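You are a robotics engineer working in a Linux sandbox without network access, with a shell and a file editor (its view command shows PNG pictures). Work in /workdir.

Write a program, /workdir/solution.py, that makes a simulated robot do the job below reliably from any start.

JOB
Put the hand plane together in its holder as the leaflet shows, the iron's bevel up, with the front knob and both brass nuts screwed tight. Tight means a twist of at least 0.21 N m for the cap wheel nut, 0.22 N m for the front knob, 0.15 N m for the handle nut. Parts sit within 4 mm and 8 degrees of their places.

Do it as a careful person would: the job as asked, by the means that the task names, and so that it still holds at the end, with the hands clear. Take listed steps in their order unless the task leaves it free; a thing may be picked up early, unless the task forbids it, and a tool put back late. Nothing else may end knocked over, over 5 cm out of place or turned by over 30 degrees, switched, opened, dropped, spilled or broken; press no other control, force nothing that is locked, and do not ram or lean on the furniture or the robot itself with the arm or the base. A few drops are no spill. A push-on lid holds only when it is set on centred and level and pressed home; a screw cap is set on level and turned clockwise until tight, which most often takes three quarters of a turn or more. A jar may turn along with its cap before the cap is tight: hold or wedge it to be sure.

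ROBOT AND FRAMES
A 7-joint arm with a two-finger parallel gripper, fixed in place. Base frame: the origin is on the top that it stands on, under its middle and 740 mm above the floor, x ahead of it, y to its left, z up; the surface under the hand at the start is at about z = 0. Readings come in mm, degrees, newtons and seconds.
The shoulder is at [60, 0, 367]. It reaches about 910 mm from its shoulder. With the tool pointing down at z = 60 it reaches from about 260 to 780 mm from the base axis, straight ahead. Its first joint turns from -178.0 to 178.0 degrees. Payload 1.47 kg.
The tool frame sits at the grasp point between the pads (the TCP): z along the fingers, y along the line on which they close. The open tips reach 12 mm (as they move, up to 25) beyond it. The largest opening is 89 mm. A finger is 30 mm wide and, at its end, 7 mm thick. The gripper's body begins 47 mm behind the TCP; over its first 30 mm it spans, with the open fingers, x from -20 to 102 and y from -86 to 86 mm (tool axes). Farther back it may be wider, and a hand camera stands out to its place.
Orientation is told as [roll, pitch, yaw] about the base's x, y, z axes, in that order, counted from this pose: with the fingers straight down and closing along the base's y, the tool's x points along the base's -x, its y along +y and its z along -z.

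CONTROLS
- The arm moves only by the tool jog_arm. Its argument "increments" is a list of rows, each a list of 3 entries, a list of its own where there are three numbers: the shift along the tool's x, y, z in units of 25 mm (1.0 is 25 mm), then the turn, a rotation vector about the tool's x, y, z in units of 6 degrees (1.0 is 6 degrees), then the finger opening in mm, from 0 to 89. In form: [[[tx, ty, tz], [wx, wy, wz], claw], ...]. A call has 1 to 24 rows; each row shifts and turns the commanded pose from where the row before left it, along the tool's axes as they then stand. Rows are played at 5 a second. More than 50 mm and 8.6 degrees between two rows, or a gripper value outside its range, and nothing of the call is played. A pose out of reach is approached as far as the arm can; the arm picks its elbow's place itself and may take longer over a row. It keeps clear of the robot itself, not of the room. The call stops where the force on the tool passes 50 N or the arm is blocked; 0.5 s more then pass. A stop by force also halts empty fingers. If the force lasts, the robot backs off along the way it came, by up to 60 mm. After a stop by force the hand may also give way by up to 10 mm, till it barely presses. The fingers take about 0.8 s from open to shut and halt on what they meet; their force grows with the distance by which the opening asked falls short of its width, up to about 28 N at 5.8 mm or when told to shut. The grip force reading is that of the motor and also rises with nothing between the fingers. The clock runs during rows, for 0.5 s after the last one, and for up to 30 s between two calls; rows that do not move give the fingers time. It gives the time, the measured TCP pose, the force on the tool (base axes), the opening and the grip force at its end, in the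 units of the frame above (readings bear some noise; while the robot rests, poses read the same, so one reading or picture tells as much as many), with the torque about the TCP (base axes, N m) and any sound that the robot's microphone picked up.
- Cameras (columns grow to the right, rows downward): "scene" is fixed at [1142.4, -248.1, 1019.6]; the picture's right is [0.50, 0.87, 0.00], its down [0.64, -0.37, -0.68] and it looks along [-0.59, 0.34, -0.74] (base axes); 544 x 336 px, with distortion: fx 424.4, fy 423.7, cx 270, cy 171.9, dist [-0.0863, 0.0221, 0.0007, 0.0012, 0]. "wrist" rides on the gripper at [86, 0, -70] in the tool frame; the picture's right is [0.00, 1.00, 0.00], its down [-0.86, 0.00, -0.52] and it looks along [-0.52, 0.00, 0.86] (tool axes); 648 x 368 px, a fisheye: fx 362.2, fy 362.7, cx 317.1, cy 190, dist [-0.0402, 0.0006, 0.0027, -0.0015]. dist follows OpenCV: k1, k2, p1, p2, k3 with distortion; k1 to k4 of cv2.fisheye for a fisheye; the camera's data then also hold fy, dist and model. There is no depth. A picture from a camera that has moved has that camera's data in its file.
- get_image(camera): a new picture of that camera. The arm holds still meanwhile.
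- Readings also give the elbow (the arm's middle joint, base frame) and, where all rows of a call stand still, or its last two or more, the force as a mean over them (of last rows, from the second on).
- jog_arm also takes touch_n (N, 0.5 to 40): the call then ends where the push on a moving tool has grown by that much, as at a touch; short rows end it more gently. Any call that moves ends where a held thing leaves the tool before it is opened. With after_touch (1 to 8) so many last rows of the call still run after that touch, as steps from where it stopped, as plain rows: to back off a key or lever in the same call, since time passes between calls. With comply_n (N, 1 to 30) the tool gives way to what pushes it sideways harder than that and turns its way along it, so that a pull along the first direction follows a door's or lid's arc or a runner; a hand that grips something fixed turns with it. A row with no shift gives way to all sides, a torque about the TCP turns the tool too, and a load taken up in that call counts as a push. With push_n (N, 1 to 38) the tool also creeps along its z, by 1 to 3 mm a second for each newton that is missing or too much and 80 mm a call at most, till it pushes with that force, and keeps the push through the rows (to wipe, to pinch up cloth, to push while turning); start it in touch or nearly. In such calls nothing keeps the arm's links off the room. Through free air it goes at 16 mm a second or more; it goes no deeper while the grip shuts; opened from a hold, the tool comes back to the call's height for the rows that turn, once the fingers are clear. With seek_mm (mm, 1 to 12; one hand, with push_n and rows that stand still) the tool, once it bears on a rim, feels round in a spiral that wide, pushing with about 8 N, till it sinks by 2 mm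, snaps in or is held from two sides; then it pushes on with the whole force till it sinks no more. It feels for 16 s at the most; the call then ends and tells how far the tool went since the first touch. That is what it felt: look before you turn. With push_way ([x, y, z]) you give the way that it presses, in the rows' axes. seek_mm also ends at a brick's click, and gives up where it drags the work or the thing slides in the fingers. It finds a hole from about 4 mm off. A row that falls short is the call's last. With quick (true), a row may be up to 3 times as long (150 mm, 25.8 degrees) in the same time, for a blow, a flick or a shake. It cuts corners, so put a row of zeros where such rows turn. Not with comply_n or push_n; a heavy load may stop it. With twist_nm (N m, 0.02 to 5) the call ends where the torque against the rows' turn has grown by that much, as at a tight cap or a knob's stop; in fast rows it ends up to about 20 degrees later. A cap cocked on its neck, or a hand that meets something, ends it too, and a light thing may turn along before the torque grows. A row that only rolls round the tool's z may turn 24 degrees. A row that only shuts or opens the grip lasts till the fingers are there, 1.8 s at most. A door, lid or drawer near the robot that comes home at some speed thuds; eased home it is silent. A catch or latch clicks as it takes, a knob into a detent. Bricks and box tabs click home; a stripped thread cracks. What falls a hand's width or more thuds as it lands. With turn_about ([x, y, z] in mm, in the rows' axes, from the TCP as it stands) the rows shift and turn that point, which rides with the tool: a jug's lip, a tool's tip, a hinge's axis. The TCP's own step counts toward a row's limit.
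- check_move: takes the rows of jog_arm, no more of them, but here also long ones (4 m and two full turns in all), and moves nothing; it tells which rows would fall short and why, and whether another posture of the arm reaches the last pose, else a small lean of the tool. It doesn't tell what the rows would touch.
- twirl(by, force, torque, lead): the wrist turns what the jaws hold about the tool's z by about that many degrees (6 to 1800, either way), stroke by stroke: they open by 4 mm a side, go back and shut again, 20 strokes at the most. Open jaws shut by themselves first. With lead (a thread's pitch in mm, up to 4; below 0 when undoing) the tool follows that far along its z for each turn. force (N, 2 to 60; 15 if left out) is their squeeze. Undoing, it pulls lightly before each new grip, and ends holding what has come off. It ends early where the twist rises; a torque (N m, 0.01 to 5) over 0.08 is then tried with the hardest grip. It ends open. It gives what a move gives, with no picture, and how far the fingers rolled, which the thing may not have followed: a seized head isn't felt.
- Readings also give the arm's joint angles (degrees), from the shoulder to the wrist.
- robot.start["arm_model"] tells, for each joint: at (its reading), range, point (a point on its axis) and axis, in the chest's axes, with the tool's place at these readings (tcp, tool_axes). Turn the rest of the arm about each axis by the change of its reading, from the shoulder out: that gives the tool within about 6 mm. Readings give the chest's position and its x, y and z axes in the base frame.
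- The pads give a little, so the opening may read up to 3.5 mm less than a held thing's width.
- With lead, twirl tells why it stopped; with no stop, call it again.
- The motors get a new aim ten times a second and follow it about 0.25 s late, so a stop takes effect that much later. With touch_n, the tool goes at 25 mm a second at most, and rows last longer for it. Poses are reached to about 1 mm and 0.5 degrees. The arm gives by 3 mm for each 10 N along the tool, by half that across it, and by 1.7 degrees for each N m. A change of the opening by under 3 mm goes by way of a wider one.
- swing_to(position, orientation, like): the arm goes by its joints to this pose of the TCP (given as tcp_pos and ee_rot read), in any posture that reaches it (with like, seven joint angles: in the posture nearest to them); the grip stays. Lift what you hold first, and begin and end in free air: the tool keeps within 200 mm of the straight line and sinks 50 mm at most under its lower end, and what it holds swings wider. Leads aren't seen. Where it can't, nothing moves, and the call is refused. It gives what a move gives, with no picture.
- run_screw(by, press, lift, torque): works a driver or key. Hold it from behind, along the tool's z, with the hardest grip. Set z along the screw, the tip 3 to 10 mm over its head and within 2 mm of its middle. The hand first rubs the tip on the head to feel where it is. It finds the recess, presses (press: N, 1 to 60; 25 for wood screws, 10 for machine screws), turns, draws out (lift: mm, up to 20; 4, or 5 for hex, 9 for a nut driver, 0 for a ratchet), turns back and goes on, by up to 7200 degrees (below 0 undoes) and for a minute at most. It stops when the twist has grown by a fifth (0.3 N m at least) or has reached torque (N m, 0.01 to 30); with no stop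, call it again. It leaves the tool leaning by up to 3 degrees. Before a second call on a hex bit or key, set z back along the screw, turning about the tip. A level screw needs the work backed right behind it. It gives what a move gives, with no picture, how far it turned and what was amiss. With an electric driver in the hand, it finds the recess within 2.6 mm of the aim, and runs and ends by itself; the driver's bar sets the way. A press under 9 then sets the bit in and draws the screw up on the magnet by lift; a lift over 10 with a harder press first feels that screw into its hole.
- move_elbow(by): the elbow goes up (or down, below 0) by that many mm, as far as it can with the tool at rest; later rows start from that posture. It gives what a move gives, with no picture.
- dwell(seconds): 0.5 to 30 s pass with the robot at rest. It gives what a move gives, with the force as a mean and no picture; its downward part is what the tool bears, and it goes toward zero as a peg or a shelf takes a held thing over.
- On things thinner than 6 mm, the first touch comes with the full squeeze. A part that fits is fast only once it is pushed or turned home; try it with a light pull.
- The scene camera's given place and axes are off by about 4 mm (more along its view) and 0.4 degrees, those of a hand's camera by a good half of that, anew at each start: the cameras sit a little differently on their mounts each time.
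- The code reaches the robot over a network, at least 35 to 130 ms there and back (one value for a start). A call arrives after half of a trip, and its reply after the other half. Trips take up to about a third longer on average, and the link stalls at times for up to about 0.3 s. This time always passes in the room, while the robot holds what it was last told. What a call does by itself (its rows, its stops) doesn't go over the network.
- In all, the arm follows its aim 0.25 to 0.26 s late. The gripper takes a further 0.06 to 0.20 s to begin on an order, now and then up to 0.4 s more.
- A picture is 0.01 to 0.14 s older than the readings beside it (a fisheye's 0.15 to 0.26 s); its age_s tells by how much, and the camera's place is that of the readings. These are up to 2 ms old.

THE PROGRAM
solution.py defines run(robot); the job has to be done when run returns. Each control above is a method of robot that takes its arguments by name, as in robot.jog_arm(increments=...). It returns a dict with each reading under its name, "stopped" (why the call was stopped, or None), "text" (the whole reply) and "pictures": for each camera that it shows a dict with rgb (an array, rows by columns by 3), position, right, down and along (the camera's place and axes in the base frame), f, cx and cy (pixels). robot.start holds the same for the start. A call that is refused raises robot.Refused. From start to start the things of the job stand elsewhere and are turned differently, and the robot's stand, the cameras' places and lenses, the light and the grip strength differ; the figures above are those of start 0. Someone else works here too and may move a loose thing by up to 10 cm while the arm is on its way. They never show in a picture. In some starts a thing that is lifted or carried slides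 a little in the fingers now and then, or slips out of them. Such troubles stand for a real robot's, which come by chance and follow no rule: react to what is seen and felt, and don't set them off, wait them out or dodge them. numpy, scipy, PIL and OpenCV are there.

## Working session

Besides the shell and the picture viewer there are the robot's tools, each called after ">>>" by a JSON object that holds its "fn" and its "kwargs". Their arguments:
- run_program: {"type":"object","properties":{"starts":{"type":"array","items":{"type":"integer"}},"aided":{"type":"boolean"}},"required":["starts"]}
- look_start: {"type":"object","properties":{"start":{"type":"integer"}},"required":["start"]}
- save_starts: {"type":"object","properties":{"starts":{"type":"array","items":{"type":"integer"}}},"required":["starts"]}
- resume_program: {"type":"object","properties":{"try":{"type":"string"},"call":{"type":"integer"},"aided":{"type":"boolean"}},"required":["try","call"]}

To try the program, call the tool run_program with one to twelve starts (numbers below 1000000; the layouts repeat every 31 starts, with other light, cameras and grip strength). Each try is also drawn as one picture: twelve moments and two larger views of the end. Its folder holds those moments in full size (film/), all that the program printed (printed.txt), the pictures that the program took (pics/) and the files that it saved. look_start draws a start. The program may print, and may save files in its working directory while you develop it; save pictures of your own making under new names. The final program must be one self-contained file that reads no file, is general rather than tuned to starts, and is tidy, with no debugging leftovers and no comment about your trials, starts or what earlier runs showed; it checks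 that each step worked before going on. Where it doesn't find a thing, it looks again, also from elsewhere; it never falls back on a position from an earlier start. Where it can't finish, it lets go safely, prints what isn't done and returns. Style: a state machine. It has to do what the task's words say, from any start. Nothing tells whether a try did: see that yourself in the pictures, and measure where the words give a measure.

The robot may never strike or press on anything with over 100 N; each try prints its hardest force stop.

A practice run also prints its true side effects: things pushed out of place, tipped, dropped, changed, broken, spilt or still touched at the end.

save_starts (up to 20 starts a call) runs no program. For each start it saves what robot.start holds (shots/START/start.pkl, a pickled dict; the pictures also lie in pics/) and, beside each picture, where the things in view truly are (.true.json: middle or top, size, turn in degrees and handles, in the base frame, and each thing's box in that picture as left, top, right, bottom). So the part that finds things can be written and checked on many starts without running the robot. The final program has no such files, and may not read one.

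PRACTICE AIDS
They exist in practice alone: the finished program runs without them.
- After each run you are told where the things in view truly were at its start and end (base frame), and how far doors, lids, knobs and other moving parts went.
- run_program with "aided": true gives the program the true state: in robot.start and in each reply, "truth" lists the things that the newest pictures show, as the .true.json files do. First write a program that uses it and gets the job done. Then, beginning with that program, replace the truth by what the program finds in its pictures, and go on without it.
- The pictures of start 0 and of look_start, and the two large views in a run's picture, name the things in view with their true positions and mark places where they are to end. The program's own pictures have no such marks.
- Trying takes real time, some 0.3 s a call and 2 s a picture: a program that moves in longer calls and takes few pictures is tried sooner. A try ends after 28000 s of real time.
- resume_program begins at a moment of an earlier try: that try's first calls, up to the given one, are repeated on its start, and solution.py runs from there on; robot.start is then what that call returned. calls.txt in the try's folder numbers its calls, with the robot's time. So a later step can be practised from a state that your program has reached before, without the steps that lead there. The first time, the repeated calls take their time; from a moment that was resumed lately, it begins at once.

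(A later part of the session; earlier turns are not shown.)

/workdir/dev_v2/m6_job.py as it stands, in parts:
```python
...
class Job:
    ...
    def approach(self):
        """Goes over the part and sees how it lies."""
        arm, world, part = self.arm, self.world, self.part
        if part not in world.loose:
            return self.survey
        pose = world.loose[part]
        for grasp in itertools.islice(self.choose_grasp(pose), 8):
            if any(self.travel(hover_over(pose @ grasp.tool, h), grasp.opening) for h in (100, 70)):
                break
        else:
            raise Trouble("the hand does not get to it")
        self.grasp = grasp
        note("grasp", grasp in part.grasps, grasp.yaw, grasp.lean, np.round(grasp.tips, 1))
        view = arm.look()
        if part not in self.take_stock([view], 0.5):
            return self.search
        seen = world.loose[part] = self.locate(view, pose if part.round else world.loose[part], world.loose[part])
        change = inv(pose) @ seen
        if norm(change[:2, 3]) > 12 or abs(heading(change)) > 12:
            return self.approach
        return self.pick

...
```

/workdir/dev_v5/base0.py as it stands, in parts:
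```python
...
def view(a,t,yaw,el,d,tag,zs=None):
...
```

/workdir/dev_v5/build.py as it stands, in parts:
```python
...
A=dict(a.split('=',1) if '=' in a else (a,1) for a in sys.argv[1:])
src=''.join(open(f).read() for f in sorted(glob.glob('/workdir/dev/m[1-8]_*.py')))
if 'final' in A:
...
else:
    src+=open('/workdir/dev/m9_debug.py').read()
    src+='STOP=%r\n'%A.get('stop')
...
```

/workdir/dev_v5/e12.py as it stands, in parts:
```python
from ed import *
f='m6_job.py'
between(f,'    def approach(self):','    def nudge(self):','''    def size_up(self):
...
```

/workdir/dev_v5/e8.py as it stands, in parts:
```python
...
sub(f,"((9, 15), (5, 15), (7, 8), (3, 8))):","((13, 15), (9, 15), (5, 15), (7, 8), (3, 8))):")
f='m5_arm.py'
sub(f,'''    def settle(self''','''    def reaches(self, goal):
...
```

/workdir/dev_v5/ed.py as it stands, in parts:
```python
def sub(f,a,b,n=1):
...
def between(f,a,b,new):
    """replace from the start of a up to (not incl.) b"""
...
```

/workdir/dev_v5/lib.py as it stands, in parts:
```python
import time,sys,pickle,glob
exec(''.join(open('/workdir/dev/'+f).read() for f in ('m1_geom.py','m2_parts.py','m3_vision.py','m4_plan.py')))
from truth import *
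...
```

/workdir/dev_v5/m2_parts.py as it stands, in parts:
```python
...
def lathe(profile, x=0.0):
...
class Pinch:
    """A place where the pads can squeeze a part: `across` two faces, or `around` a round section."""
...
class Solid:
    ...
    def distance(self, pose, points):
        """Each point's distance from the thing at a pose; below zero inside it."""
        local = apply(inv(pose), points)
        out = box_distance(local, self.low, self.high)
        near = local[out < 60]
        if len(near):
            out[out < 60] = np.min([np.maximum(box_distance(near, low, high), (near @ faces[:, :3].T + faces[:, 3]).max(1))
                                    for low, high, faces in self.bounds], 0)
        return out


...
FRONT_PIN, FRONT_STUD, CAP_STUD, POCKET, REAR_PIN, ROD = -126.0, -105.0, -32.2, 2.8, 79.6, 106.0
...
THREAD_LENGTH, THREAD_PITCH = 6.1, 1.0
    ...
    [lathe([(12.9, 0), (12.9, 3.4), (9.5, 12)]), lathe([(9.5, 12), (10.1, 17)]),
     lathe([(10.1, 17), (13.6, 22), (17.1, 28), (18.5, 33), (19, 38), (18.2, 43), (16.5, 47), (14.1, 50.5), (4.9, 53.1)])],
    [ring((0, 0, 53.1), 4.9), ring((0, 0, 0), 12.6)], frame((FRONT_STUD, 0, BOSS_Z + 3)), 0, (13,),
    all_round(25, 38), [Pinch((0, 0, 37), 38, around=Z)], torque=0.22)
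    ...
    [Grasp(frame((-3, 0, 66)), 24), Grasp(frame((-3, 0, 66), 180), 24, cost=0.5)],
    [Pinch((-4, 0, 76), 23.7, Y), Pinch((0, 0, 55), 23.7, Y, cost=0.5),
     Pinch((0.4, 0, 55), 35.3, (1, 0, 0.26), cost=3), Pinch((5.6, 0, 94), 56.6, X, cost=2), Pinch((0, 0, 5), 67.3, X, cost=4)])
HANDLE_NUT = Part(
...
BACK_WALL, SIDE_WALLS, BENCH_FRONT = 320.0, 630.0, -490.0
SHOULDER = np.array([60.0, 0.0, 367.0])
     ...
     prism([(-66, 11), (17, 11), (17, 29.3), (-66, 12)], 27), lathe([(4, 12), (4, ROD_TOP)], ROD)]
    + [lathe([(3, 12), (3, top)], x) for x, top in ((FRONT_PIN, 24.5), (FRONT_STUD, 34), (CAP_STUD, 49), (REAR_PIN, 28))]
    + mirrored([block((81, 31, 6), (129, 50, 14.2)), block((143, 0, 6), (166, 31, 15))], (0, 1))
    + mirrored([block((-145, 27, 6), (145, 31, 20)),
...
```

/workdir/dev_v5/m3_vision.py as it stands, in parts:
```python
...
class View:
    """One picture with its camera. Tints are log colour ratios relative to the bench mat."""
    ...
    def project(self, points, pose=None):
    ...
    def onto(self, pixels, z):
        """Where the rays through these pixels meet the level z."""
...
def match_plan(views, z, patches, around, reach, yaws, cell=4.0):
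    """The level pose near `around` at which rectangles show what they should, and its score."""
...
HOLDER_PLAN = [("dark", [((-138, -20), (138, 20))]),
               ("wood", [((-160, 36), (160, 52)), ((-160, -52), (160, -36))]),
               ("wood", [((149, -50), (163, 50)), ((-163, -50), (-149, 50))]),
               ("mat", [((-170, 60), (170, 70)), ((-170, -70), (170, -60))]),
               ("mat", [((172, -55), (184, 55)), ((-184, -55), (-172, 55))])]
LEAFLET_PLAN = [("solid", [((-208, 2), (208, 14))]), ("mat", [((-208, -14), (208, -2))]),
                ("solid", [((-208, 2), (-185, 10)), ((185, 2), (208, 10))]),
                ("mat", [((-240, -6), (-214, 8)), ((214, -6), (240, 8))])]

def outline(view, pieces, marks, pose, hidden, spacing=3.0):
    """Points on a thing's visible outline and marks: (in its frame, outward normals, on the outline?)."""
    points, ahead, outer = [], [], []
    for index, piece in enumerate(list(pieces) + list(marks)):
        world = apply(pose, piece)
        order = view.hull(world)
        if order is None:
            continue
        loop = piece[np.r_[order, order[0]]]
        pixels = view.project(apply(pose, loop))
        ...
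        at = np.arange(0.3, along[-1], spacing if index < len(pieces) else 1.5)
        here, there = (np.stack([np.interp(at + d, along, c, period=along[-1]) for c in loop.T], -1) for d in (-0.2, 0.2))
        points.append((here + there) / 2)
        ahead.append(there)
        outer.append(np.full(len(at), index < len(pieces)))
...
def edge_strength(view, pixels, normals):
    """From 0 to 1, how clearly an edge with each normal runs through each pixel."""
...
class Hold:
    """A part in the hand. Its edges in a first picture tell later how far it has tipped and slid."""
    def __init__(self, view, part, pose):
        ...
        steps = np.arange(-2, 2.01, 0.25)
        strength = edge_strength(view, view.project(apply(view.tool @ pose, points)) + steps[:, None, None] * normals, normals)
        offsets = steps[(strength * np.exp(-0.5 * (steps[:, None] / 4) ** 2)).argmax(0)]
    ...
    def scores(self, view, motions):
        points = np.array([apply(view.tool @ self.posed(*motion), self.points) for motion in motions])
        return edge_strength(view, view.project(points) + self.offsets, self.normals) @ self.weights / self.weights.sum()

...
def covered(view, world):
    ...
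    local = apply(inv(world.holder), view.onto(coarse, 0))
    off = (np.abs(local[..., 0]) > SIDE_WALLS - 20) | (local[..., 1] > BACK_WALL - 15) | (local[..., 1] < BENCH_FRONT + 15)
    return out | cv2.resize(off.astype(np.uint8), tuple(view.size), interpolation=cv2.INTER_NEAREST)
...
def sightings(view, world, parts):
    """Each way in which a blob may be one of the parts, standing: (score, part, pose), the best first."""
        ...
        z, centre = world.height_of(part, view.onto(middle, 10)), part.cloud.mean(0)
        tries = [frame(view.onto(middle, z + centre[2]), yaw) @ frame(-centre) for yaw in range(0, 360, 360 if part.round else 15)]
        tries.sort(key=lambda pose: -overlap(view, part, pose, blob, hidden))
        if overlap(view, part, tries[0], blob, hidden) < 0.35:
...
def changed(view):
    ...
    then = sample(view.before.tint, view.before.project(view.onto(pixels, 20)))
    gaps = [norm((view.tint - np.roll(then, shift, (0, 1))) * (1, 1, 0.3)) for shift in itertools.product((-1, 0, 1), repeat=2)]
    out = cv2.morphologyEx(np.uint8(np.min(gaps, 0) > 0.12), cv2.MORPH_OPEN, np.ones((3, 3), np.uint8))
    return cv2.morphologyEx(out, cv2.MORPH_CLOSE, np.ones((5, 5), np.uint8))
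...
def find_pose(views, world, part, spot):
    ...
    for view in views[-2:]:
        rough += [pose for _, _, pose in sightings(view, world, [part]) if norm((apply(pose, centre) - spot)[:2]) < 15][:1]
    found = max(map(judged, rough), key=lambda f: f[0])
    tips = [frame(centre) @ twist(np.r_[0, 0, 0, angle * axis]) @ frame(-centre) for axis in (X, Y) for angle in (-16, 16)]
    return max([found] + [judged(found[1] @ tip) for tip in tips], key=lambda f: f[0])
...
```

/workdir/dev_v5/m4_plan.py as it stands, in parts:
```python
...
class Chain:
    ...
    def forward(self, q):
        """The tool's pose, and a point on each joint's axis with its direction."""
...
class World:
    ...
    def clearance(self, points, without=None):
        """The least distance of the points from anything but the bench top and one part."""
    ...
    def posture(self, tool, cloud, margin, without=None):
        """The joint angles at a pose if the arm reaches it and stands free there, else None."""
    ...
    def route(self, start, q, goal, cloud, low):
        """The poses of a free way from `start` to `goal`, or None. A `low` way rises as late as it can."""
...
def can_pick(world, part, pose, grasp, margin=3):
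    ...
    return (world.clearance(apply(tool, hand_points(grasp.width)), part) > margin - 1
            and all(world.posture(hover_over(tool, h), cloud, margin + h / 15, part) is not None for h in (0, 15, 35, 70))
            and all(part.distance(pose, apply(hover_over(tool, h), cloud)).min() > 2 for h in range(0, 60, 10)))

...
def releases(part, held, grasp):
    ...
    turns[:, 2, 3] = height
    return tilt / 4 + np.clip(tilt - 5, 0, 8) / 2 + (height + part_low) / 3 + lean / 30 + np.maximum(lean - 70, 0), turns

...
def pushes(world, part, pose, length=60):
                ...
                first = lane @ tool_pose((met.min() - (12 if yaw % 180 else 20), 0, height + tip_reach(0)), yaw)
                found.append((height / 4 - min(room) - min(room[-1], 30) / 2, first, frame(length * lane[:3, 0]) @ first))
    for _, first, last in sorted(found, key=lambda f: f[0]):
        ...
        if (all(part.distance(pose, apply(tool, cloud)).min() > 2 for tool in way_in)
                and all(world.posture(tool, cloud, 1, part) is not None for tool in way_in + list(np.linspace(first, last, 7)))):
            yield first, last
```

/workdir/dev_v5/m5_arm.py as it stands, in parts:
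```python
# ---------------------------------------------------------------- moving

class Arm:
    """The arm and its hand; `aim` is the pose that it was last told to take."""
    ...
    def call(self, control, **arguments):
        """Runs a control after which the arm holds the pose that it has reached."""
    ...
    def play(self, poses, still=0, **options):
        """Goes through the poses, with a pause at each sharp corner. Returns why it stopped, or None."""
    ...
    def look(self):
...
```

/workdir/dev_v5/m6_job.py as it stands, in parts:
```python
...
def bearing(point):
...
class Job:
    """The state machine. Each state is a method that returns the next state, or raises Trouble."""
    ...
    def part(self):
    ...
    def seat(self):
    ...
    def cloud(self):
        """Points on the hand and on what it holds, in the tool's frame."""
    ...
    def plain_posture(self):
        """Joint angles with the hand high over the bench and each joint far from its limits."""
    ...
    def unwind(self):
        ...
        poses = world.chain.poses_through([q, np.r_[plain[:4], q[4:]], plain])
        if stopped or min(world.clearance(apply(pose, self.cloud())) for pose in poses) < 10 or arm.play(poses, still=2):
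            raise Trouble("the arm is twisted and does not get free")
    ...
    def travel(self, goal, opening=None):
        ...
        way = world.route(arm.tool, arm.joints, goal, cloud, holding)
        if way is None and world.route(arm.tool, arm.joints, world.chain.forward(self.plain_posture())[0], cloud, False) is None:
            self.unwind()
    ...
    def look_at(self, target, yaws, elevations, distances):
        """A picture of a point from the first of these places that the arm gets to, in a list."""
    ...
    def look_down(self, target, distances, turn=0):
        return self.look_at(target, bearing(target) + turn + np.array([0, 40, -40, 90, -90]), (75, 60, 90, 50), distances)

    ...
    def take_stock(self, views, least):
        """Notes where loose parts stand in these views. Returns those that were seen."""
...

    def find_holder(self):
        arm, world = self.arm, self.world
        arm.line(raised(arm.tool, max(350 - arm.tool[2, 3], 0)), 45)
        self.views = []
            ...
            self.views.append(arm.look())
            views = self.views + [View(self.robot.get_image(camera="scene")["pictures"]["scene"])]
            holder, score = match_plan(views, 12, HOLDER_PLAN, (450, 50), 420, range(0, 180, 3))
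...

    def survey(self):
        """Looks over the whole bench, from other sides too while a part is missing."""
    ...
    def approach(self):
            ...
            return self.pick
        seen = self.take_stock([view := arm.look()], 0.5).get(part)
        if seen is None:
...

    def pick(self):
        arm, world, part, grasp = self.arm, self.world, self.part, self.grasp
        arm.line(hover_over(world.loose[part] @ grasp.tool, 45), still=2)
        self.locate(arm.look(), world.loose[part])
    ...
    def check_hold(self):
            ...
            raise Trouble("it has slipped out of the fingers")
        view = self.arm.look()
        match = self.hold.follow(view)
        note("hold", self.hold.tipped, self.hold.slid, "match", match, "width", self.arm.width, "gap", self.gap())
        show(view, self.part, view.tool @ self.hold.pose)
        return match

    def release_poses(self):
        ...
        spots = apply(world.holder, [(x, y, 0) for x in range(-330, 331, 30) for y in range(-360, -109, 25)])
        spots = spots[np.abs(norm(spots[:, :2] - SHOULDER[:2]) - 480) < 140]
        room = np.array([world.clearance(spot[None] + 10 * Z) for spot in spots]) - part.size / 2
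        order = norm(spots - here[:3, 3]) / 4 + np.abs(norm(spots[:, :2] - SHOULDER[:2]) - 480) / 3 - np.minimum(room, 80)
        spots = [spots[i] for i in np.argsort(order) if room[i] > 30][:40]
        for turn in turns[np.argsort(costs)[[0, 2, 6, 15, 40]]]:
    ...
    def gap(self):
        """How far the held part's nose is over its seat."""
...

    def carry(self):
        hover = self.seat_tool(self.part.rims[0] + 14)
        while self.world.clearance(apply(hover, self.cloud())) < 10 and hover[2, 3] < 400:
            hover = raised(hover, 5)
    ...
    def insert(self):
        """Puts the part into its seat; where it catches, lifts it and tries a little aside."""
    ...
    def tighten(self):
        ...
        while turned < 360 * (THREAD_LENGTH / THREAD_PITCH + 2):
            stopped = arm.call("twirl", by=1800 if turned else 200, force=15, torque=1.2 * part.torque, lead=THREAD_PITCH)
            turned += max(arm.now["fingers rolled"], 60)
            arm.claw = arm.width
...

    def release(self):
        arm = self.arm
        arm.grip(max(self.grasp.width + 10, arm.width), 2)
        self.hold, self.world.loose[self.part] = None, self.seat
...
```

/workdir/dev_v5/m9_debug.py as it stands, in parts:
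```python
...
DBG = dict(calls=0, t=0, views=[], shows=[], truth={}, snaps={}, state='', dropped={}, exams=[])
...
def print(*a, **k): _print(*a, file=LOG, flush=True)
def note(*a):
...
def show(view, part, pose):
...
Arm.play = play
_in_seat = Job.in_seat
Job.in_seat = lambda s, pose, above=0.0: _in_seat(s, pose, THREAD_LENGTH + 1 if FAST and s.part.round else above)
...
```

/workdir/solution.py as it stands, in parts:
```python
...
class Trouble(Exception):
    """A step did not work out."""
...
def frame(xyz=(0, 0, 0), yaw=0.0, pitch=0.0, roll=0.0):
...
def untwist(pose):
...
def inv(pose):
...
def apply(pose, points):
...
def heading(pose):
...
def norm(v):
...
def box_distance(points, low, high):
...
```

```bash
cd /workdir/dev; cat > /tmp/tidy.py <<'E'
import sys; sys.path.insert(0,'/workdir/dev')
from ed import *
sub('m2_parts.py','''            out[out < 60] = np.min([np.maximum(box_distance(near, low, high), (near @ faces[:, :3].T + faces[:, 3]).max(1))
                                    for low, high, faces in self.bounds], 0)''','''            out[out < 60] = np.min(
                [np.maximum(box_distance(near, low, high), (near @ faces[:, :3].T + faces[:, 3]).max(1))
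                 for low, high, faces in self.bounds], 0)''')
sub('m2_parts.py','''(19, 38), (18.2, 43), (16.5, 47), (14.1, 50.5), (4.9, 53.1)])],''','''(19, 38), (18.2, 43), (16.5, 47), (14.1, 50.5),
            (4.9, 53.1)])],''')
sub('m2_parts.py','''    [Pinch((-4, 0, 76), 23.7, Y), Pinch((0, 0, 55), 23.7, Y, cost=0.5),
     Pinch((0.4, 0, 55), 35.3, (1, 0, 0.26), cost=3), Pinch((5.6, 0, 94), 56.6, X, cost=2), Pinch((0, 0, 5), 67.3, X, cost=4)])''','''    [Pinch((-4, 0, 76), 23.7, Y), Pinch((0, 0, 55), 23.7, Y, cost=0.5), Pinch((0.4, 0, 55), 35.3, (1, 0, 0.26), cost=3),
     Pinch((5.6, 0, 94), 56.6, X, cost=2), Pinch((0, 0, 5), 67.3, X, cost=4)])''')
sub('m2_parts.py','''    + [lathe([(3, 12), (3, top)], x) for x, top in ((FRONT_PIN''','''    + [lathe([(3, 12), (3, top)], x)
       for x, top in ((FRONT_PIN''')
sub('m3_vision.py','''        here, there = (np.stack([np.interp(at + d, along, c, period=along[-1]) for c in loop.T], -1) for d in (-0.2, 0.2))''','''        here, there = (np.stack([np.interp(at + d, along, c, period=along[-1]) for c in loop.T], -1)
                       for d in (-0.2, 0.2))''')
sub('m3_vision.py','''        strength = edge_strength(view, view.project(apply(view.tool @ pose, points)) + steps[:, None, None] * normals, normals)''','''        pixels = view.project(apply(view.tool @ pose, points))
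        strength = edge_strength(view, pixels + steps[:, None, None] * normals, normals)''')
sub('m3_vision.py','''        return edge_strength(view, view.project(points) + self.offsets, self.normals) @ self.weights / self.weights.sum()''','''        strength = edge_strength(view, view.project(points) + self.offsets, self.normals)
        return strength @ self.weights / self.weights.sum()''')
sub('m3_vision.py','''    off = (np.abs(local[..., 0]) > SIDE_WALLS - 20) | (local[..., 1] > BACK_WALL - 15) | (local[..., 1] < BENCH_FRONT + 15)''','''    x, y = local[..., 0], local[..., 1]
    off = (np.abs(x) > SIDE_WALLS - 20) | (y > BACK_WALL - 15) | (y < BENCH_FRONT + 15)''')
sub('m3_vision.py','''        tries = [frame(view.onto(middle, z + centre[2]), yaw) @ frame(-centre) for yaw in range(0, 360, 360 if part.round else 15)]''','''        tries = [frame(view.onto(middle, z + centre[2]), yaw) @ frame(-centre)
                 for yaw in range(0, 360, 360 if part.round else 15)]''')
sub('m3_vision.py','''(1, 1, 0.3)) for shift in itertools.product((-1, 0, 1), repeat=2)]''','''(1, 1, 0.3))
            for shift in itertools.product((-1, 0, 1), repeat=2)]''')
sub('m3_vision.py','''        rough += [pose for _, _, pose in sightings(view, world, [part]) if norm(''','''        rough += [pose for _, _, pose in sightings(view, world, [part])
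                  if norm(''')
sub('m3_vision.py','''@ frame(-centre) for axis in (X, Y) for angle in (-16, 16)]''','''@ frame(-centre)
            for axis in (X, Y) for angle in (-16, 16)]''')
sub('m4_plan.py','''margin + h / 15, part) is not None for h in (0, 15, 35, 70))''','''margin + h / 15, part) is not None
                    for h in (0, 15, 35, 70))''')
sub('m4_plan.py','''    return tilt / 4 + np.clip(tilt - 5, 0, 8) / 2 + (height + part_low) / 3 + lean / 30 + np.maximum(lean - 70, 0), turns''','''    costs = tilt / 4 + np.clip(tilt - 5, 0, 8) / 2 + (height + part_low) / 3 + lean / 30 + np.maximum(lean - 70, 0)
    return costs, turns''')
sub('m4_plan.py','''                found.append((height / 4 - min(room) - min(room[-1], 30) / 2, first, frame(length * lane[:3, 0]) @ first))''','''                cost = height / 4 - min(room) - min(room[-1], 30) / 2
                found.append((cost, first, frame(length * lane[:3, 0]) @ first))''')
sub('m4_plan.py','''                and all(world.posture(tool, cloud, 1, part) is not None for tool in way_in + list(np.linspace(first, last, 7)))):''','''                and all(world.posture(tool, cloud, 1, part) is not None
                        for tool in way_in + list(np.linspace(first, last, 7)))):''')
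sub('m6_job.py','''        if stopped or min(world.clearance(apply(pose, self.cloud())) for pose in poses) < 10 or arm.play(poses, still=2):''','''        room = min(world.clearance(apply(pose, self.cloud())) for pose in poses)
        if stopped or room < 10 or arm.play(poses, still=2):''')
sub('m6_job.py','''        if way is None and world.route(arm.tool, arm.joints, world.chain.forward(self.plain_posture())[0], cloud, False) is None:''','''        plain = world.chain.forward(self.plain_posture())[0]
        if way is None and world.route(arm.tool, arm.joints, plain, cloud, False) is None:''')
sub('m6_job.py','''        return self.look_at(target, bearing(target) + turn + np.array([0, 40, -40, 90, -90]), (75, 60, 90, 50), distances)''','''        yaws = bearing(target) + turn + np.array([0, 40, -40, 90, -90])
        return self.look_at(target, yaws, (75, 60, 90, 50), distances)''')
sub('m6_job.py','''        spots = spots[np.abs(norm(spots[:, :2] - SHOULDER[:2]) - 480) < 140]
        room = np.array([world.clearance(spot[None] + 10 * Z) for spot in spots]) - part.size / 2
        order = norm(spots - here[:3, 3]) / 4 + np.abs(norm(spots[:, :2] - SHOULDER[:2]) - 480) / 3 - np.minimum(room, 80)
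        spots = [spots[i] for i in np.argsort(order) if room[i] > 30][:40]''','''        stretch = np.abs(norm(spots[:, :2] - SHOULDER[:2]) - 480)
        room = np.array([world.clearance(spot[None] + 10 * Z) for spot in spots]) - part.size / 2
        order = norm(spots - here[:3, 3]) / 4 + stretch / 3 - np.minimum(room, 80)
        spots = [spots[i] for i in np.argsort(order) if room[i] > 30 and stretch[i] < 140][:40]''')
sub('m6_job.py','''            stopped = arm.call("twirl", by=1800 if turned else 200, force=15, torque=1.2 * part.torque, lead=THREAD_PITCH)''','''            stopped = arm.call("twirl", by=1800 if turned else 200, force=15, torque=1.2 * part.torque,
                               lead=THREAD_PITCH)''')
# holder and leaflet together
sub('m3_vision.py','''

def outline(view,''','''

def find_fixtures(views):
    """The rough poses of the holder and the leaflet, and how clearly both show, from 0 to 1."""
    holder, holder_score = match_plan(views, 12, HOLDER_PLAN, (450, 50), 420, range(0, 180, 3))
    holder = match_plan(views, 12, HOLDER_PLAN, holder[:2, 3], 24, heading(holder) + np.arange(-4, 4.1), 2.0)[0]
    if apply(inv(holder), (0, 0, 0))[1] > 0:
        holder = holder @ frame(yaw=180)
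    leaflet, leaflet_score = match_plan(views, 0, LEAFLET_PLAN, apply(holder, (-30, 110, 0)), 160,
                                        heading(holder) + np.arange(-14, 15, 2))
    note("holder", holder_score, "leaflet", leaflet_score, untwist(inv(holder) @ leaflet))
    return holder, leaflet, min(holder_score, leaflet_score + 0.1)


def outline(view,''')
between('m6_job.py','''            views = self.views + [View(self.robot.get_image(camera="scene")''','''    def survey''','''            scene = View(self.robot.get_image(camera="scene")["pictures"]["scene"])
            holder, leaflet, score = find_fixtures(self.views + [scene])
            if score > 0.8:
                break
        if score < 0.7:
            raise Trouble("the holder and the leaflet are not to be seen")
        world.holder, world.plane, world.leaflet = holder, holder, leaflet
        return self.survey

''')
sub('m6_job.py','''    def find_holder(self):
''','''    def find_holder(self):
        """Finds the holder and the leaflet; looks from other places too until they show clearly."""
''')
sub('m6_job.py','''    def pick(self):
''','''    def pick(self):
        """Grips the part, checks the grip by its width, and lifts it."""
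''')
sub('m6_job.py','''    def carry(self):
''','''    def carry(self):
        """Brings the held part over its seat."""
''')
sub('m6_job.py','''    def release(self):
''','''    def release(self):
        """Lets go of the part in its seat and raises the hand."""
''')
sub('m6_job.py','''        view = self.arm.look()
        match = self.hold.follow(view)
        note("hold", self.hold.tipped, self.hold.slid, "match", match, "width", self.arm.width, "gap", self.gap())
        show(view, self.part, view.tool @ self.hold.pose)
        return match''','''        return self.hold.follow(self.arm.look())''')
sub('m9_debug.py','''_in_seat = Job.in_seat''','''_follow = Hold.follow
def follow(self, view):
    match = _follow(self, view); j = DBG['job']
    note("hold", self.tipped, self.slid, "match", match, "width", j.arm.width, "gap", j.gap())
    show(view, j.part, view.tool @ self.pose)
    return match
Hold.follow = follow
_in_seat = Job.in_seat''')
sub('m6_job.py','''        seen = self.take_stock([view := arm.look()], 0.5).get(part)''','''        view = arm.look()
        seen = self.take_stock([view], 0.5).get(part)''')
sub('m5_arm.py','''# ---------------------------------------------------------------- moving''','''

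# ---------------------------------------------------------------- moving''')
E
python3 /tmp/tidy.py && ./build.py final && awk 'length>120 {print FNR": "$0}' ../solution.py; grep -n -B3 -A2 '^# ------' ../solution.py | cut -c1-80
python3 - <<'E'
import ast,collections
src=open('/workdir/solution.py').read(); t=ast.parse(src)
# unused locals and globals
for f in ast.walk(t):
    if isinstance(f,ast.FunctionDef):
        st={n.id for n in ast.walk(f) if isinstance(n,ast.Name) and isinstance(n.ctx,ast.Store)}|{a.arg for a in f.args.args}
        ld={n.id for n in ast.walk(f) if isinstance(n,ast.Name) and isinstance(n.ctx,ast.Load)}
        u=st-ld-{'_','self'}
        if u: print(f.name,u)
import re
names=[n.name for n in ast.walk(t) if isinstance(n,(ast.FunctionDef,ast.ClassDef))]+[n.id for s in t.body if isinstance(s,ast.Assign) for n in ast.walk(s) if isinstance(n,ast.Name) and isinstance(n.ctx,ast.Store)]
names+=[n.attr for n in ast.walk(t) if isinstance(n,ast.Attribute) and isinstance(n.ctx,ast.Store)]
print([n for n in set(names) if len(re.findall(r'\b'+n+r'\b',src))<2])
E
```

```text
built 1880 lines
17-    """A step did not work out."""
18-
19-
20:# ---------------------------------------------------------------- geometry
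21-
22-def frame(xyz=(0, 0, 0), yaw=0.0, pitch=0.0, roll=0.0):
--
117-    return x
118-
119-
120:# ---------------------------------------------------------------- the thing
121-
122-def ring(centre, radius, axis=2, n=32):
--
345-                     for y, z in ((0, 0), (LEAFLET_DEPTH, 0), (135, LEAFLET_
346-
347-
348:# ---------------------------------------------------------------- seeing
349-
350-NOMINAL_MOUNT = np.array([[0, -0.8558, -0.5173, 85.7], [1, 0, 0, 0], [0, -0.
--
912-    return np.mean(found) if found else 0.0
913-
914-
915:# ---------------------------------------------------------------- planning
916-
917-class Chain:
--
1222-            yield first, last
1223-
1224-
1225:# ---------------------------------------------------------------- moving
1226-
1227-class Arm:
--
1319-    return moved_to(tool, np.asarray(target) - camera[:3, 2] * distance - c
1320-
1321-
1322:# ---------------------------------------------------------------- the job
1323-
1324-SETBACKS_PER_PART, APPROACHES_PER_PART = 12, 30
[]
```

```bash
cd /workdir/dev
./build.py
```

```text
built 2057 lines
```

>>> {"fn": "run_program", "kwargs": {"starts": [62,63,64,65,66,67,68,69,70,71,72,73]}}

```text
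start 62: the program ran to its end; ended at 1192 s after 476 calls; force stops 0; side effects: none; picture: runs/033_start62/film.png
truly, at the start (base frame, mm): depth adjuster middle [305.0, 146.0, 10.0], turned 123.0 degrees; plane iron middle [171.0, 269.0, 16.0], turned 17.0 degrees; lever cap middle [225.0, 397.0, 10.0], turned 16.0 degrees; mouth lever middle [678.0, 380.0, 10.0], turned -108.0 degrees; plane handle middle [574.0, 255.0, 50.0], turned 17.0 degrees; cap wheel nut middle [456.0, 242.0, 14.0], turned -107.0 degrees; front knob middle [669.0, 253.0, 27.0], turned -23.0 degrees; handle nut middle [720.0, 257.0, 8.0], turned 0.0 degrees
truly, at the end (base frame, mm): depth adjuster middle [480.0, 350.0, 22.0], turned 0.0 degrees; plane iron middle [436.0, 350.0, 26.0], turned 0.0 degrees; lever cap middle [429.0, 349.0, 37.0], turned 0.0 degrees; mouth lever middle [334.0, 349.0, 28.0], turned 0.0 degrees; plane handle middle [556.0, 350.0, 68.0], turned 0.0 degrees; cap wheel nut middle [418.0, 349.0, 53.0], turned 106.0 degrees; front knob middle [345.0, 349.0, 47.0], turned -106.0 degrees; handle nut middle [556.0, 349.0, 125.0], turned 17.0 degrees; plane body middle [450.0, 349.0, 67.0], turned 0.0 degrees; leaflet middle [347.0, 551.0, 133.0], turned -1.0 degrees; iron rest middle [172.0, 269.0, 7.0], turned 17.0 degrees
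TROUBLE pick mouth lever it does not lie where it was seen ; END calls 476 t 1191.6 pictures 113 cpu 54 ; FITTED 8 troubles 1

start 63: the program ran to its end; ended at 1208 s after 445 calls; force stops 0; side effects: none; picture: runs/033_start63/film.png
truly, at the start (base frame, mm): depth adjuster middle [216.0, 277.0, 10.0], turned 90.0 degrees; plane iron middle [300.0, 212.0, 16.0], turned 13.0 degrees; lever cap middle [297.0, 351.0, 10.0], turned -11.0 degrees; mouth lever middle [505.0, 204.0, 10.0], turned -93.0 degrees; plane handle middle [743.0, 132.0, 50.0], turned 60.0 degrees; cap wheel nut middle [450.0, 197.0, 14.0], turned 30.0 degrees; front knob middle [603.0, 209.0, 27.0], turned 140.0 degrees; handle nut middle [671.0, 85.0, 8.0], turned 133.0 degrees; iron rest middle [301.0, 213.0, 7.0], turned 13.0 degrees; plane body middle [500.0, 350.0, 67.0], turned 0.0 degrees
truly, at the end (base frame, mm): depth adjuster middle [529.0, 350.0, 22.0], turned 2.0 degrees; plane iron middle [486.0, 349.0, 26.0], turned 0.0 degrees; lever cap middle [479.0, 349.0, 37.0], turned 0.0 degrees; mouth lever middle [384.0, 350.0, 28.0], turned 0.0 degrees; plane handle middle [606.0, 350.0, 68.0], turned 0.0 degrees; cap wheel nut middle [468.0, 349.0, 53.0], turned -27.0 degrees; front knob middle [395.0, 349.0, 47.0], turned 55.0 degrees; handle nut middle [606.0, 350.0, 125.0], turned 150.0 degrees; plane body middle [500.0, 349.0, 67.0], turned 0.0 degrees; iron rest middle [301.0, 213.0, 7.0], turned 13.0 degrees; leaflet middle [479.0, 549.0, 133.0], turned 0.0 degrees
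END calls 445 t 1208.0 pictures 104 cpu 47 ; FITTED 8 troubles 0

start 64: the program ran to its end; ended at 1611 s after 704 calls; force stops 0; side effects: none; picture: runs/033_start64/film.png
truly, at the start (base frame, mm): depth adjuster middle [387.0, 263.0, 10.0], turned -154.0 degrees; plane iron middle [214.0, 189.0, 16.0], turned -19.0 degrees; lever cap middle [94.0, 346.0, 10.0], turned -14.0 degrees; mouth lever middle [446.0, 69.0, 10.0], turned -120.0 degrees; plane handle middle [644.0, 134.0, 50.0], turned -71.0 degrees; cap wheel nut middle [349.0, 176.0, 14.0], turned 85.0 degrees; front knob middle [462.0, 136.0, 27.0], turned -85.0 degrees; handle nut middle [634.0, 349.0, 8.0], turned 156.0 degrees; leaflet middle [350.0, 524.0, 133.0], turned 3.0 degrees; plane body middle [400.0, 350.0, 67.0], turned 0.0 degrees; iron rest middle [215.0, 189.0, 7.0], turned -19.0 degrees
truly, at the end (base frame, mm): depth adjuster middle [428.0, 349.0, 22.0], turned 0.0 degrees; plane iron middle [385.0, 349.0, 25.0], turned 0.0 degrees; lever cap middle [379.0, 350.0, 37.0], turned -1.0 degrees; mouth lever middle [283.0, 350.0, 28.0], turned 0.0 degrees; plane handle middle [506.0, 348.0, 68.0], turned 0.0 degrees; cap wheel nut middle [368.0, 349.0, 53.0], turned -10.0 degrees; front knob middle [295.0, 349.0, 47.0], turned -162.0 degrees; handle nut middle [506.0, 349.0, 125.0], turned 92.0 degrees; plane body middle [400.0, 349.0, 67.0], turned 0.0 degrees; iron rest middle [215.0, 189.0, 7.0], turned -19.0 degrees; leaflet middle [350.0, 524.0, 133.0], turned 3.0 degrees
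TROUBLE carry cap wheel nut the arm was stopped on its way (stopped in ; TROUBLE insert plane handle it has shifted in the fingers ; TROUBLE insert plane handle it has shifted in the fingers ; TROUBLE carry handle nut the arm was stopped on its way (stopped in ro ; TROUBLE pick handle nut the fingers did not close on it ; END calls 704 t 1611.3 pictures 159 cpu 96 ; FITTED 8 troubles 5

start 65: the program ran to its end; ended at 1169 s after 465 calls; force stops 0; side effects: none; picture: runs/033_start65/film.png
truly, at the start (base frame, mm): depth adjuster middle [598.0, -32.0, 10.0], turned -118.0 degrees; plane iron middle [820.0, -86.0, 16.0], turned 172.0 degrees; lever cap middle [721.0, -233.0, 10.0], turned 156.0 degrees; mouth lever middle [625.0, 98.0, 10.0], turned 20.0 degrees; plane handle middle [203.0, -344.0, 50.0], turned 3.0 degrees; cap wheel nut middle [535.0, -41.0, 14.0], turned -178.0 degrees; front knob middle [436.0, 30.0, 27.0], turned 149.0 degrees; handle nut middle [271.0, -127.0, 8.0], turned -176.0 degrees
truly, at the end (base frame, mm): depth adjuster middle [471.0, -200.0, 22.0], turned 180.0 degrees; plane iron middle [514.0, -201.0, 26.0], turned 179.0 degrees; lever cap middle [520.0, -200.0, 37.0], turned 179.0 degrees; mouth lever middle [616.0, -200.0, 28.0], turned -180.0 degrees; plane handle middle [393.0, -200.0, 68.0], turned 180.0 degrees; cap wheel nut middle [531.0, -200.0, 53.0], turned -137.0 degrees; front knob middle [604.0, -200.0, 47.0], turned 94.0 degrees; handle nut middle [393.0, -200.0, 125.0], turned -158.0 degrees; plane body middle [499.0, -200.0, 67.0], turned 180.0 degrees; leaflet middle [487.0, -396.0, 133.0], turned -176.0 degrees; iron rest middle [819.0, -86.0, 7.0], turned 172.0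 degrees
TROUBLE pick cap wheel nut the fingers did not close on it ; END calls 465 t 1169.4 pictures 108 cpu 54 ; FITTED 8 troubles 1

start 66: the program ran to its end; ended at 1371 s after 571 calls; force stops 0; side effects: none; picture: runs/033_start66/film.png
truly, at the start (base frame, mm): depth adjuster middle [379.0, 215.0, 10.0], turned 168.0 degrees; plane iron middle [171.0, 206.0, 16.0], turned -35.0 degrees; lever cap middle [165.0, 523.0, 10.0], turned -28.0 degrees; mouth lever middle [266.0, 298.0, 10.0], turned 74.0 degrees; plane handle middle [699.0, 371.0, 50.0], turned -32.0 degrees; cap wheel nut middle [512.0, 280.0, 14.0], turned 5.0 degrees; front knob middle [516.0, 204.0, 27.0], turned 105.0 degrees; handle nut middle [703.0, 313.0, 8.0], turned 95.0 degrees; plane body middle [450.0, 400.0, 67.0], turned 0.0 degrees; leaflet middle [467.0, 580.0, 133.0], turned -1.0 degrees; iron rest middle [172.0, 205.0, 7.0], turned -35.0 degrees
truly, at the end (base frame, mm): depth adjuster middle [478.0, 400.0, 22.0], turned 0.0 degrees; plane iron middle [435.0, 400.0, 25.0], turned 0.0 degrees; lever cap middle [429.0, 399.0, 37.0], turned 0.0 degrees; mouth lever middle [333.0, 400.0, 28.0], turned 0.0 degrees; plane handle middle [556.0, 399.0, 68.0], turned 0.0 degrees; cap wheel nut middle [418.0, 399.0, 53.0], turned -43.0 degrees; front knob middle [345.0, 400.0, 47.0], turned 49.0 degrees; handle nut middle [556.0, 399.0, 125.0], turned 172.0 degrees; plane body middle [450.0, 399.0, 67.0], turned 0.0 degrees; leaflet middle [467.0, 580.0, 133.0], turned -1.0 degrees; iron rest middle [172.0, 205.0, 7.0], turned -35.0 degrees
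TROUBLE carry lever cap the arm was stopped on its way (stopped in row ; END calls 571 t 1370.7 pictures 129 cpu 67 ; FITTED 8 troubles 1

start 67: the program ran to its end; ended at 1797 s after 756 calls; force stops 0; side effects: none; picture: runs/033_start67/film.png
truly, at the start (base frame, mm): depth adjuster middle [184.0, 408.0, 10.0], turned -63.0 degrees; plane iron middle [212.0, 182.0, 16.0], turned 38.0 degrees; lever cap middle [164.0, 293.0, 10.0], turned -8.0 degrees; mouth lever middle [327.0, -33.0, 10.0], turned -94.0 degrees; plane handle middle [678.0, 273.0, 50.0], turned 49.0 degrees; cap wheel nut middle [528.0, 172.0, 14.0], turned 21.0 degrees; front knob middle [539.0, 100.0, 27.0], turned 144.0 degrees; handle nut middle [751.0, 220.0, 8.0], turned 154.0 degrees; plane body middle [450.0, 300.0, 67.0], turned 0.0 degrees; leaflet middle [480.0, 494.0, 133.0], turned -6.0 degrees; iron rest middle [213.0, 183.0, 7.0], turned 38.0 degrees
truly, at the end (base frame, mm): depth adjuster middle [479.0, 300.0, 22.0], turned 0.0 degrees; plane iron middle [436.0, 299.0, 25.0], turned 0.0 degrees; lever cap middle [429.0, 299.0, 37.0], turned 0.0 degrees; mouth lever middle [334.0, 300.0, 28.0], turned 0.0 degrees; plane handle middle [557.0, 299.0, 68.0], turned 0.0 degrees; cap wheel nut middle [418.0, 300.0, 53.0], turned -118.0 degrees; front knob middle [345.0, 300.0, 47.0], turned 51.0 degrees; handle nut middle [556.0, 299.0, 125.0], turned -92.0 degrees; plane body middle [450.0, 299.0, 67.0], turned 0.0 degrees; iron rest middle [213.0, 183.0, 7.0], turned 38.0 degrees; leaflet middle [480.0, 494.0, 133.0], turned -6.0 degrees
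 wheel nut the arm was stopped on its way (stopped ; TROUBLE carry cap wheel nut the arm was stopped on its way (stopped in ; TROUBLE pick mouth lever the hand was stopped in lifting (stopped in r ; TROUBLE insert mouth lever it has slipped out of the fingers ; TROUBLE carry handle nut the arm was stopped on its way (stopped in ro ; END calls 756 t 1797.2 pictures 183 cpu 142 ; FITTED 8 troubles 8

start 68: the program ran to its end; ended at 1732 s after 701 calls; force stops 0; side effects: none; picture: runs/033_start68/film.png
truly, at the start (base frame, mm): depth adjuster middle [296.0, 249.0, 10.0], turned -42.0 degrees; plane iron middle [21.0, 273.0, 16.0], turned -13.0 degrees; lever cap middle [98.0, 487.0, 10.0], turned -33.0 degrees; mouth lever middle [758.0, 270.0, 10.0], turned 53.0 degrees; plane handle middle [389.0, 262.0, 50.0], turned 170.0 degrees; cap wheel nut middle [379.0, 203.0, 14.0], turned -157.0 degrees; front knob middle [479.0, 197.0, 27.0], turned 27.0 degrees; handle nut middle [609.0, 164.0, 8.0], turned 35.0 degrees; plane body middle [350.0, 350.0, 67.0], turned 0.0 degrees; leaflet middle [384.0, 565.0, 133.0], turned 2.0 degrees
truly, at the end (base frame, mm): depth adjuster middle [379.0, 350.0, 22.0], turned 0.0 degrees; plane iron middle [336.0, 349.0, 25.0], turned 0.0 degrees; lever cap middle [330.0, 349.0, 37.0], turned 0.0 degrees; mouth lever middle [234.0, 349.0, 28.0], turned 1.0 degrees; plane handle middle [457.0, 350.0, 68.0], turned 0.0 degrees; cap wheel nut middle [319.0, 349.0, 53.0], turned 116.0 degrees; front knob middle [246.0, 349.0, 47.0], turned -33.0 degrees; handle nut middle [457.0, 350.0, 125.0], turned 116.0 degrees; plane body middle [351.0, 349.0, 67.0], turned 0.0 degrees; leaflet middle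 [384.0, 565.0, 133.0], turned 2.0 degrees; iron rest middle [22.0, 273.0, 7.0], turned -13.0 degrees
TROUBLE carry plane iron the arm was stopped on its way (stopped in ro ; TROUBLE pick lever cap the hand was stopped in lifting (stopped in row ; TROUBLE pick mouth lever the hand was stopped in lifting (stopped in r ; TROUBLE carry mouth lever the arm was stopped on its way (stopped in r ; END calls 701 t 1731.3 pictures 159 cpu 97 ; FITTED 8 troubles 4

start 69: the program ran to its end; ended at 1244 s after 501 calls; force stops 0; side effects: none; picture: runs/033_start69/film.png
truly, at the start (base frame, mm): depth adjuster middle [308.0, -121.0, 10.0], turned -177.0 degrees; plane iron middle [188.0, -21.0, 16.0], turned -37.0 degrees; lever cap middle [385.0, 94.0, 10.0], turned -8.0 degrees; mouth lever middle [624.0, -387.0, 10.0], turned -49.0 degrees; plane handle middle [776.0, -363.0, 50.0], turned -25.0 degrees; cap wheel nut middle [334.0, -187.0, 14.0], turned 67.0 degrees; front knob middle [472.0, -361.0, 27.0], turned -74.0 degrees; handle nut middle [583.0, -462.0, 8.0], turned 71.0 degrees; plane body middle [495.0, -141.0, 67.0], turned -45.0 degrees; leaflet middle [683.0, -19.0, 133.0], turned -43.0 degrees; iron rest middle [188.0, -22.0, 7.0], turned -37.0 degrees
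truly, at the end (base frame, mm): depth adjuster middle [516.0, -162.0, 22.0], turned -45.0 degrees; plane iron middle [485.0, -132.0, 26.0], turned -45.0 degrees; lever cap middle [480.0, -127.0, 37.0], turned -45.0 degrees; mouth lever middle [412.0, -60.0, 28.0], turned -45.0 degrees; plane handle middle [570.0, -217.0, 68.0], turned -45.0 degrees; cap wheel nut middle [472.0, -119.0, 53.0], turned -63.0 degrees; front knob middle [420.0, -67.0, 47.0], turned -144.0 degrees; handle nut middle [569.0, -217.0, 125.0], turned 104.0 degrees; plane body middle [495.0, -142.0, 67.0], turned -45.0 degrees; leaflet middle [683.0, -19.0, 133.0], turned -43.0 degrees; iron rest middle [188.0, -22.0, 7.0], turned -37.0 degrees
END calls 501 t 1244.2 pictures 114 cpu 53 ; FITTED 8 troubles 0

start 70: the program ran to its end; ended at 1130 s after 438 calls; force stops 0; side effects: none; picture: runs/033_start70/film.png
truly, at the start (base frame, mm): depth adjuster middle [394.0, 250.0, 10.0], turned -39.0 degrees; plane iron middle [151.0, 268.0, 16.0], turned 1.0 degrees; lever cap middle [118.0, 346.0, 10.0], turned 8.0 degrees; mouth lever middle [528.0, 102.0, 10.0], turned 86.0 degrees; plane handle middle [796.0, 332.0, 50.0], turned -41.0 degrees; cap wheel nut middle [428.0, 120.0, 14.0], turned -98.0 degrees; front knob middle [568.0, 233.0, 27.0], turned 62.0 degrees; handle nut middle [614.0, 140.0, 8.0], turned -98.0 degrees; plane body middle [450.0, 350.0, 67.0], turned 0.0 degrees; leaflet middle [412.0, 538.0, 133.0], turned 8.0 degrees; iron rest middle [152.0, 268.0, 7.0], turned 1.0 degrees
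truly, at the end (base frame, mm): depth adjuster middle [479.0, 349.0, 22.0], turned -1.0 degrees; plane iron middle [436.0, 350.0, 26.0], turned 0.0 degrees; lever cap middle [429.0, 350.0, 37.0], turned 0.0 degrees; mouth lever middle [333.0, 349.0, 28.0], turned 0.0 degrees; plane handle middle [557.0, 349.0, 68.0], turned 0.0 degrees; cap wheel nut middle [418.0, 349.0, 53.0], turned -155.0 degrees; front knob middle [345.0, 349.0, 47.0], turned 11.0 degrees; handle nut middle [556.0, 349.0, 125.0], turned -81.0 degrees; plane body middle [450.0, 349.0, 67.0], turned 0.0 degrees; leaflet middle [412.0, 538.0, 133.0], turned 8.0 degrees; iron rest middle [152.0, 268.0, 7.0], turned 1.0 degrees
TROUBLE survey depth adjuster the arm did not get where it was sent ; END calls 438 t 1130.3 pictures 109 cpu 51 ; FITTED 8 troubles 1

start 71: the program ran to its end; ended at 1172 s after 446 calls; force stops 0; side effects: none; picture: runs/033_start71/film.png
truly, at the start (base frame, mm): depth adjuster middle [414.0, 249.0, 10.0], turned -64.0 degrees; plane iron middle [261.0, 142.0, 16.0], turned -34.0 degrees; lever cap middle [258.0, 328.0, 10.0], turned 25.0 degrees; mouth lever middle [602.0, 234.0, 10.0], turned 19.0 degrees; plane handle middle [532.0, 72.0, 50.0], turned -161.0 degrees; cap wheel nut middle [404.0, 157.0, 14.0], turned -112.0 degrees; front knob middle [747.0, 284.0, 27.0], turned -78.0 degrees; handle nut middle [691.0, 108.0, 8.0], turned 100.0 degrees; iron rest middle [262.0, 141.0, 7.0], turned -34.0 degrees; plane body middle [500.0, 350.0, 67.0], turned 0.0 degrees
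truly, at the end (base frame, mm): depth adjuster middle [528.0, 350.0, 22.0], turned 0.0 degrees; plane iron middle [486.0, 349.0, 25.0], turned 0.0 degrees; lever cap middle [479.0, 350.0, 37.0], turned 0.0 degrees; mouth lever middle [384.0, 350.0, 28.0], turned 0.0 degrees; plane handle middle [607.0, 350.0, 68.0], turned 0.0 degrees; cap wheel nut middle [468.0, 350.0, 53.0], turned 132.0 degrees; front knob middle [395.0, 350.0, 47.0], turned -11.0 degrees; handle nut middle [606.0, 350.0, 125.0], turned 117.0 degrees; plane body middle [500.0, 350.0, 67.0], turned 0.0 degrees; leaflet middle [491.0, 534.0, 133.0], turned 3.0 degrees; iron rest middle [262.0, 141.0, 7.0], turned -34.0 degrees
END calls 446 t 1171.9 pictures 106 cpu 50 ; FITTED 8 troubles 0

start 72: the program ran to its end; ended at 1706 s after 741 calls; force stops 0; side effects: none; picture: runs/033_start72/film.png
truly, at the start (base frame, mm): depth adjuster middle [364.0, 557.0, 10.0], turned 2.0 degrees; plane iron middle [138.0, 522.0, 16.0], turned -103.0 degrees; lever cap middle [264.0, 622.0, 10.0], turned -73.0 degrees; mouth lever middle [102.0, 262.0, 10.0], turned 121.0 degrees; plane handle middle [324.0, -53.0, 50.0], turned 60.0 degrees; cap wheel nut middle [251.0, 347.0, 14.0], turned 71.0 degrees; front knob middle [249.0, 262.0, 27.0], turned -70.0 degrees; handle nut middle [184.0, 54.0, 8.0], turned -60.0 degrees; iron rest middle [138.0, 521.0, 7.0], turned -103.0 degrees; plane body middle [350.0, 350.0, 67.0], turned -90.0 degrees; leaflet middle [536.0, 320.0, 133.0], turned -86.0 degrees
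truly, at the end (base frame, mm): depth adjuster middle [350.0, 320.0, 22.0], turned -90.0 degrees; plane iron middle [351.0, 364.0, 26.0], turned -91.0 degrees; lever cap middle [351.0, 370.0, 37.0], turned -90.0 degrees; mouth lever middle [351.0, 467.0, 28.0], turned -91.0 degrees; plane handle middle [349.0, 243.0, 68.0], turned -90.0 degrees; cap wheel nut middle [350.0, 381.0, 53.0], turned 156.0 degrees; front knob middle [351.0, 454.0, 47.0], turned -122.0 degrees; handle nut middle [350.0, 243.0, 125.0], turned 63.0 degrees; plane body middle [350.0, 349.0, 67.0], turned -90.0 degrees; iron rest middle [138.0, 521.0, 7.0], turned -103.0 degrees; leaflet middle [536.0, 320.0, 133.0], turned -86.0 degrees
e arm was stopped on its way (stopped in ; TROUBLE pick cap wheel nut the hand was stopped in lifting (stopped in ; TROUBLE pick cap wheel nut the hand was stopped in lifting (stopped in ; TROUBLE carry cap wheel nut the arm was stopped on its way (stopped in ; TROUBLE put_down handle nut the arm was stopped on its way (stopped in ; END calls 741 t 1706.3 pictures 169 cpu 116 ; FITTED 8 troubles 5

start 73: the program ran to its end; ended at 1454 s after 641 calls; force stops 0; side effects: none; picture: runs/033_start73/film.png
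truly, at the start (base frame, mm): depth adjuster middle [524.0, -2.0, 10.0], turned -46.0 degrees; plane iron middle [205.0, 115.0, 16.0], turned 29.0 degrees; lever cap middle [245.0, 263.0, 10.0], turned -4.0 degrees; mouth lever middle [749.0, 185.0, 10.0], turned -172.0 degrees; plane handle middle [720.0, 310.0, 50.0], turned -149.0 degrees; cap wheel nut middle [552.0, 120.0, 14.0], turned -114.0 degrees; front knob middle [666.0, 148.0, 27.0], turned -8.0 degrees; handle nut middle [667.0, 41.0, 8.0], turned -46.0 degrees; plane body middle [500.0, 250.0, 67.0], turned 0.0 degrees; iron rest middle [206.0, 116.0, 7.0], turned 29.0 degrees
truly, at the end (base frame, mm): depth adjuster middle [528.0, 250.0, 22.0], turned 0.0 degrees; plane iron middle [485.0, 250.0, 25.0], turned 0.0 degrees; lever cap middle [479.0, 249.0, 37.0], turned 0.0 degrees; mouth lever middle [383.0, 249.0, 28.0], turned 0.0 degrees; plane handle middle [607.0, 249.0, 68.0], turned 0.0 degrees; cap wheel nut middle [468.0, 250.0, 53.0], turned -161.0 degrees; front knob middle [395.0, 250.0, 47.0], turned -100.0 degrees; handle nut middle [606.0, 250.0, 125.0], turned -108.0 degrees; plane body middle [500.0, 250.0, 67.0], turned 0.0 degrees; leaflet middle [471.0, 454.0, 133.0], turned 0.0 degrees; iron rest middle [206.0, 116.0, 7.0], turned 29.0 degrees
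TROUBLE carry plane iron the arm was stopped on its way (stopped in ro ; TROUBLE pick front knob it does not lie where it was seen ; TROUBLE insert front knob it has shifted in the fingers ; TROUBLE carry handle nut the arm was stopped on its way (stopped in ro ; END calls 641 t 1454.3 pictures 149 cpu 72 ; FITTED 8 troubles 4
```

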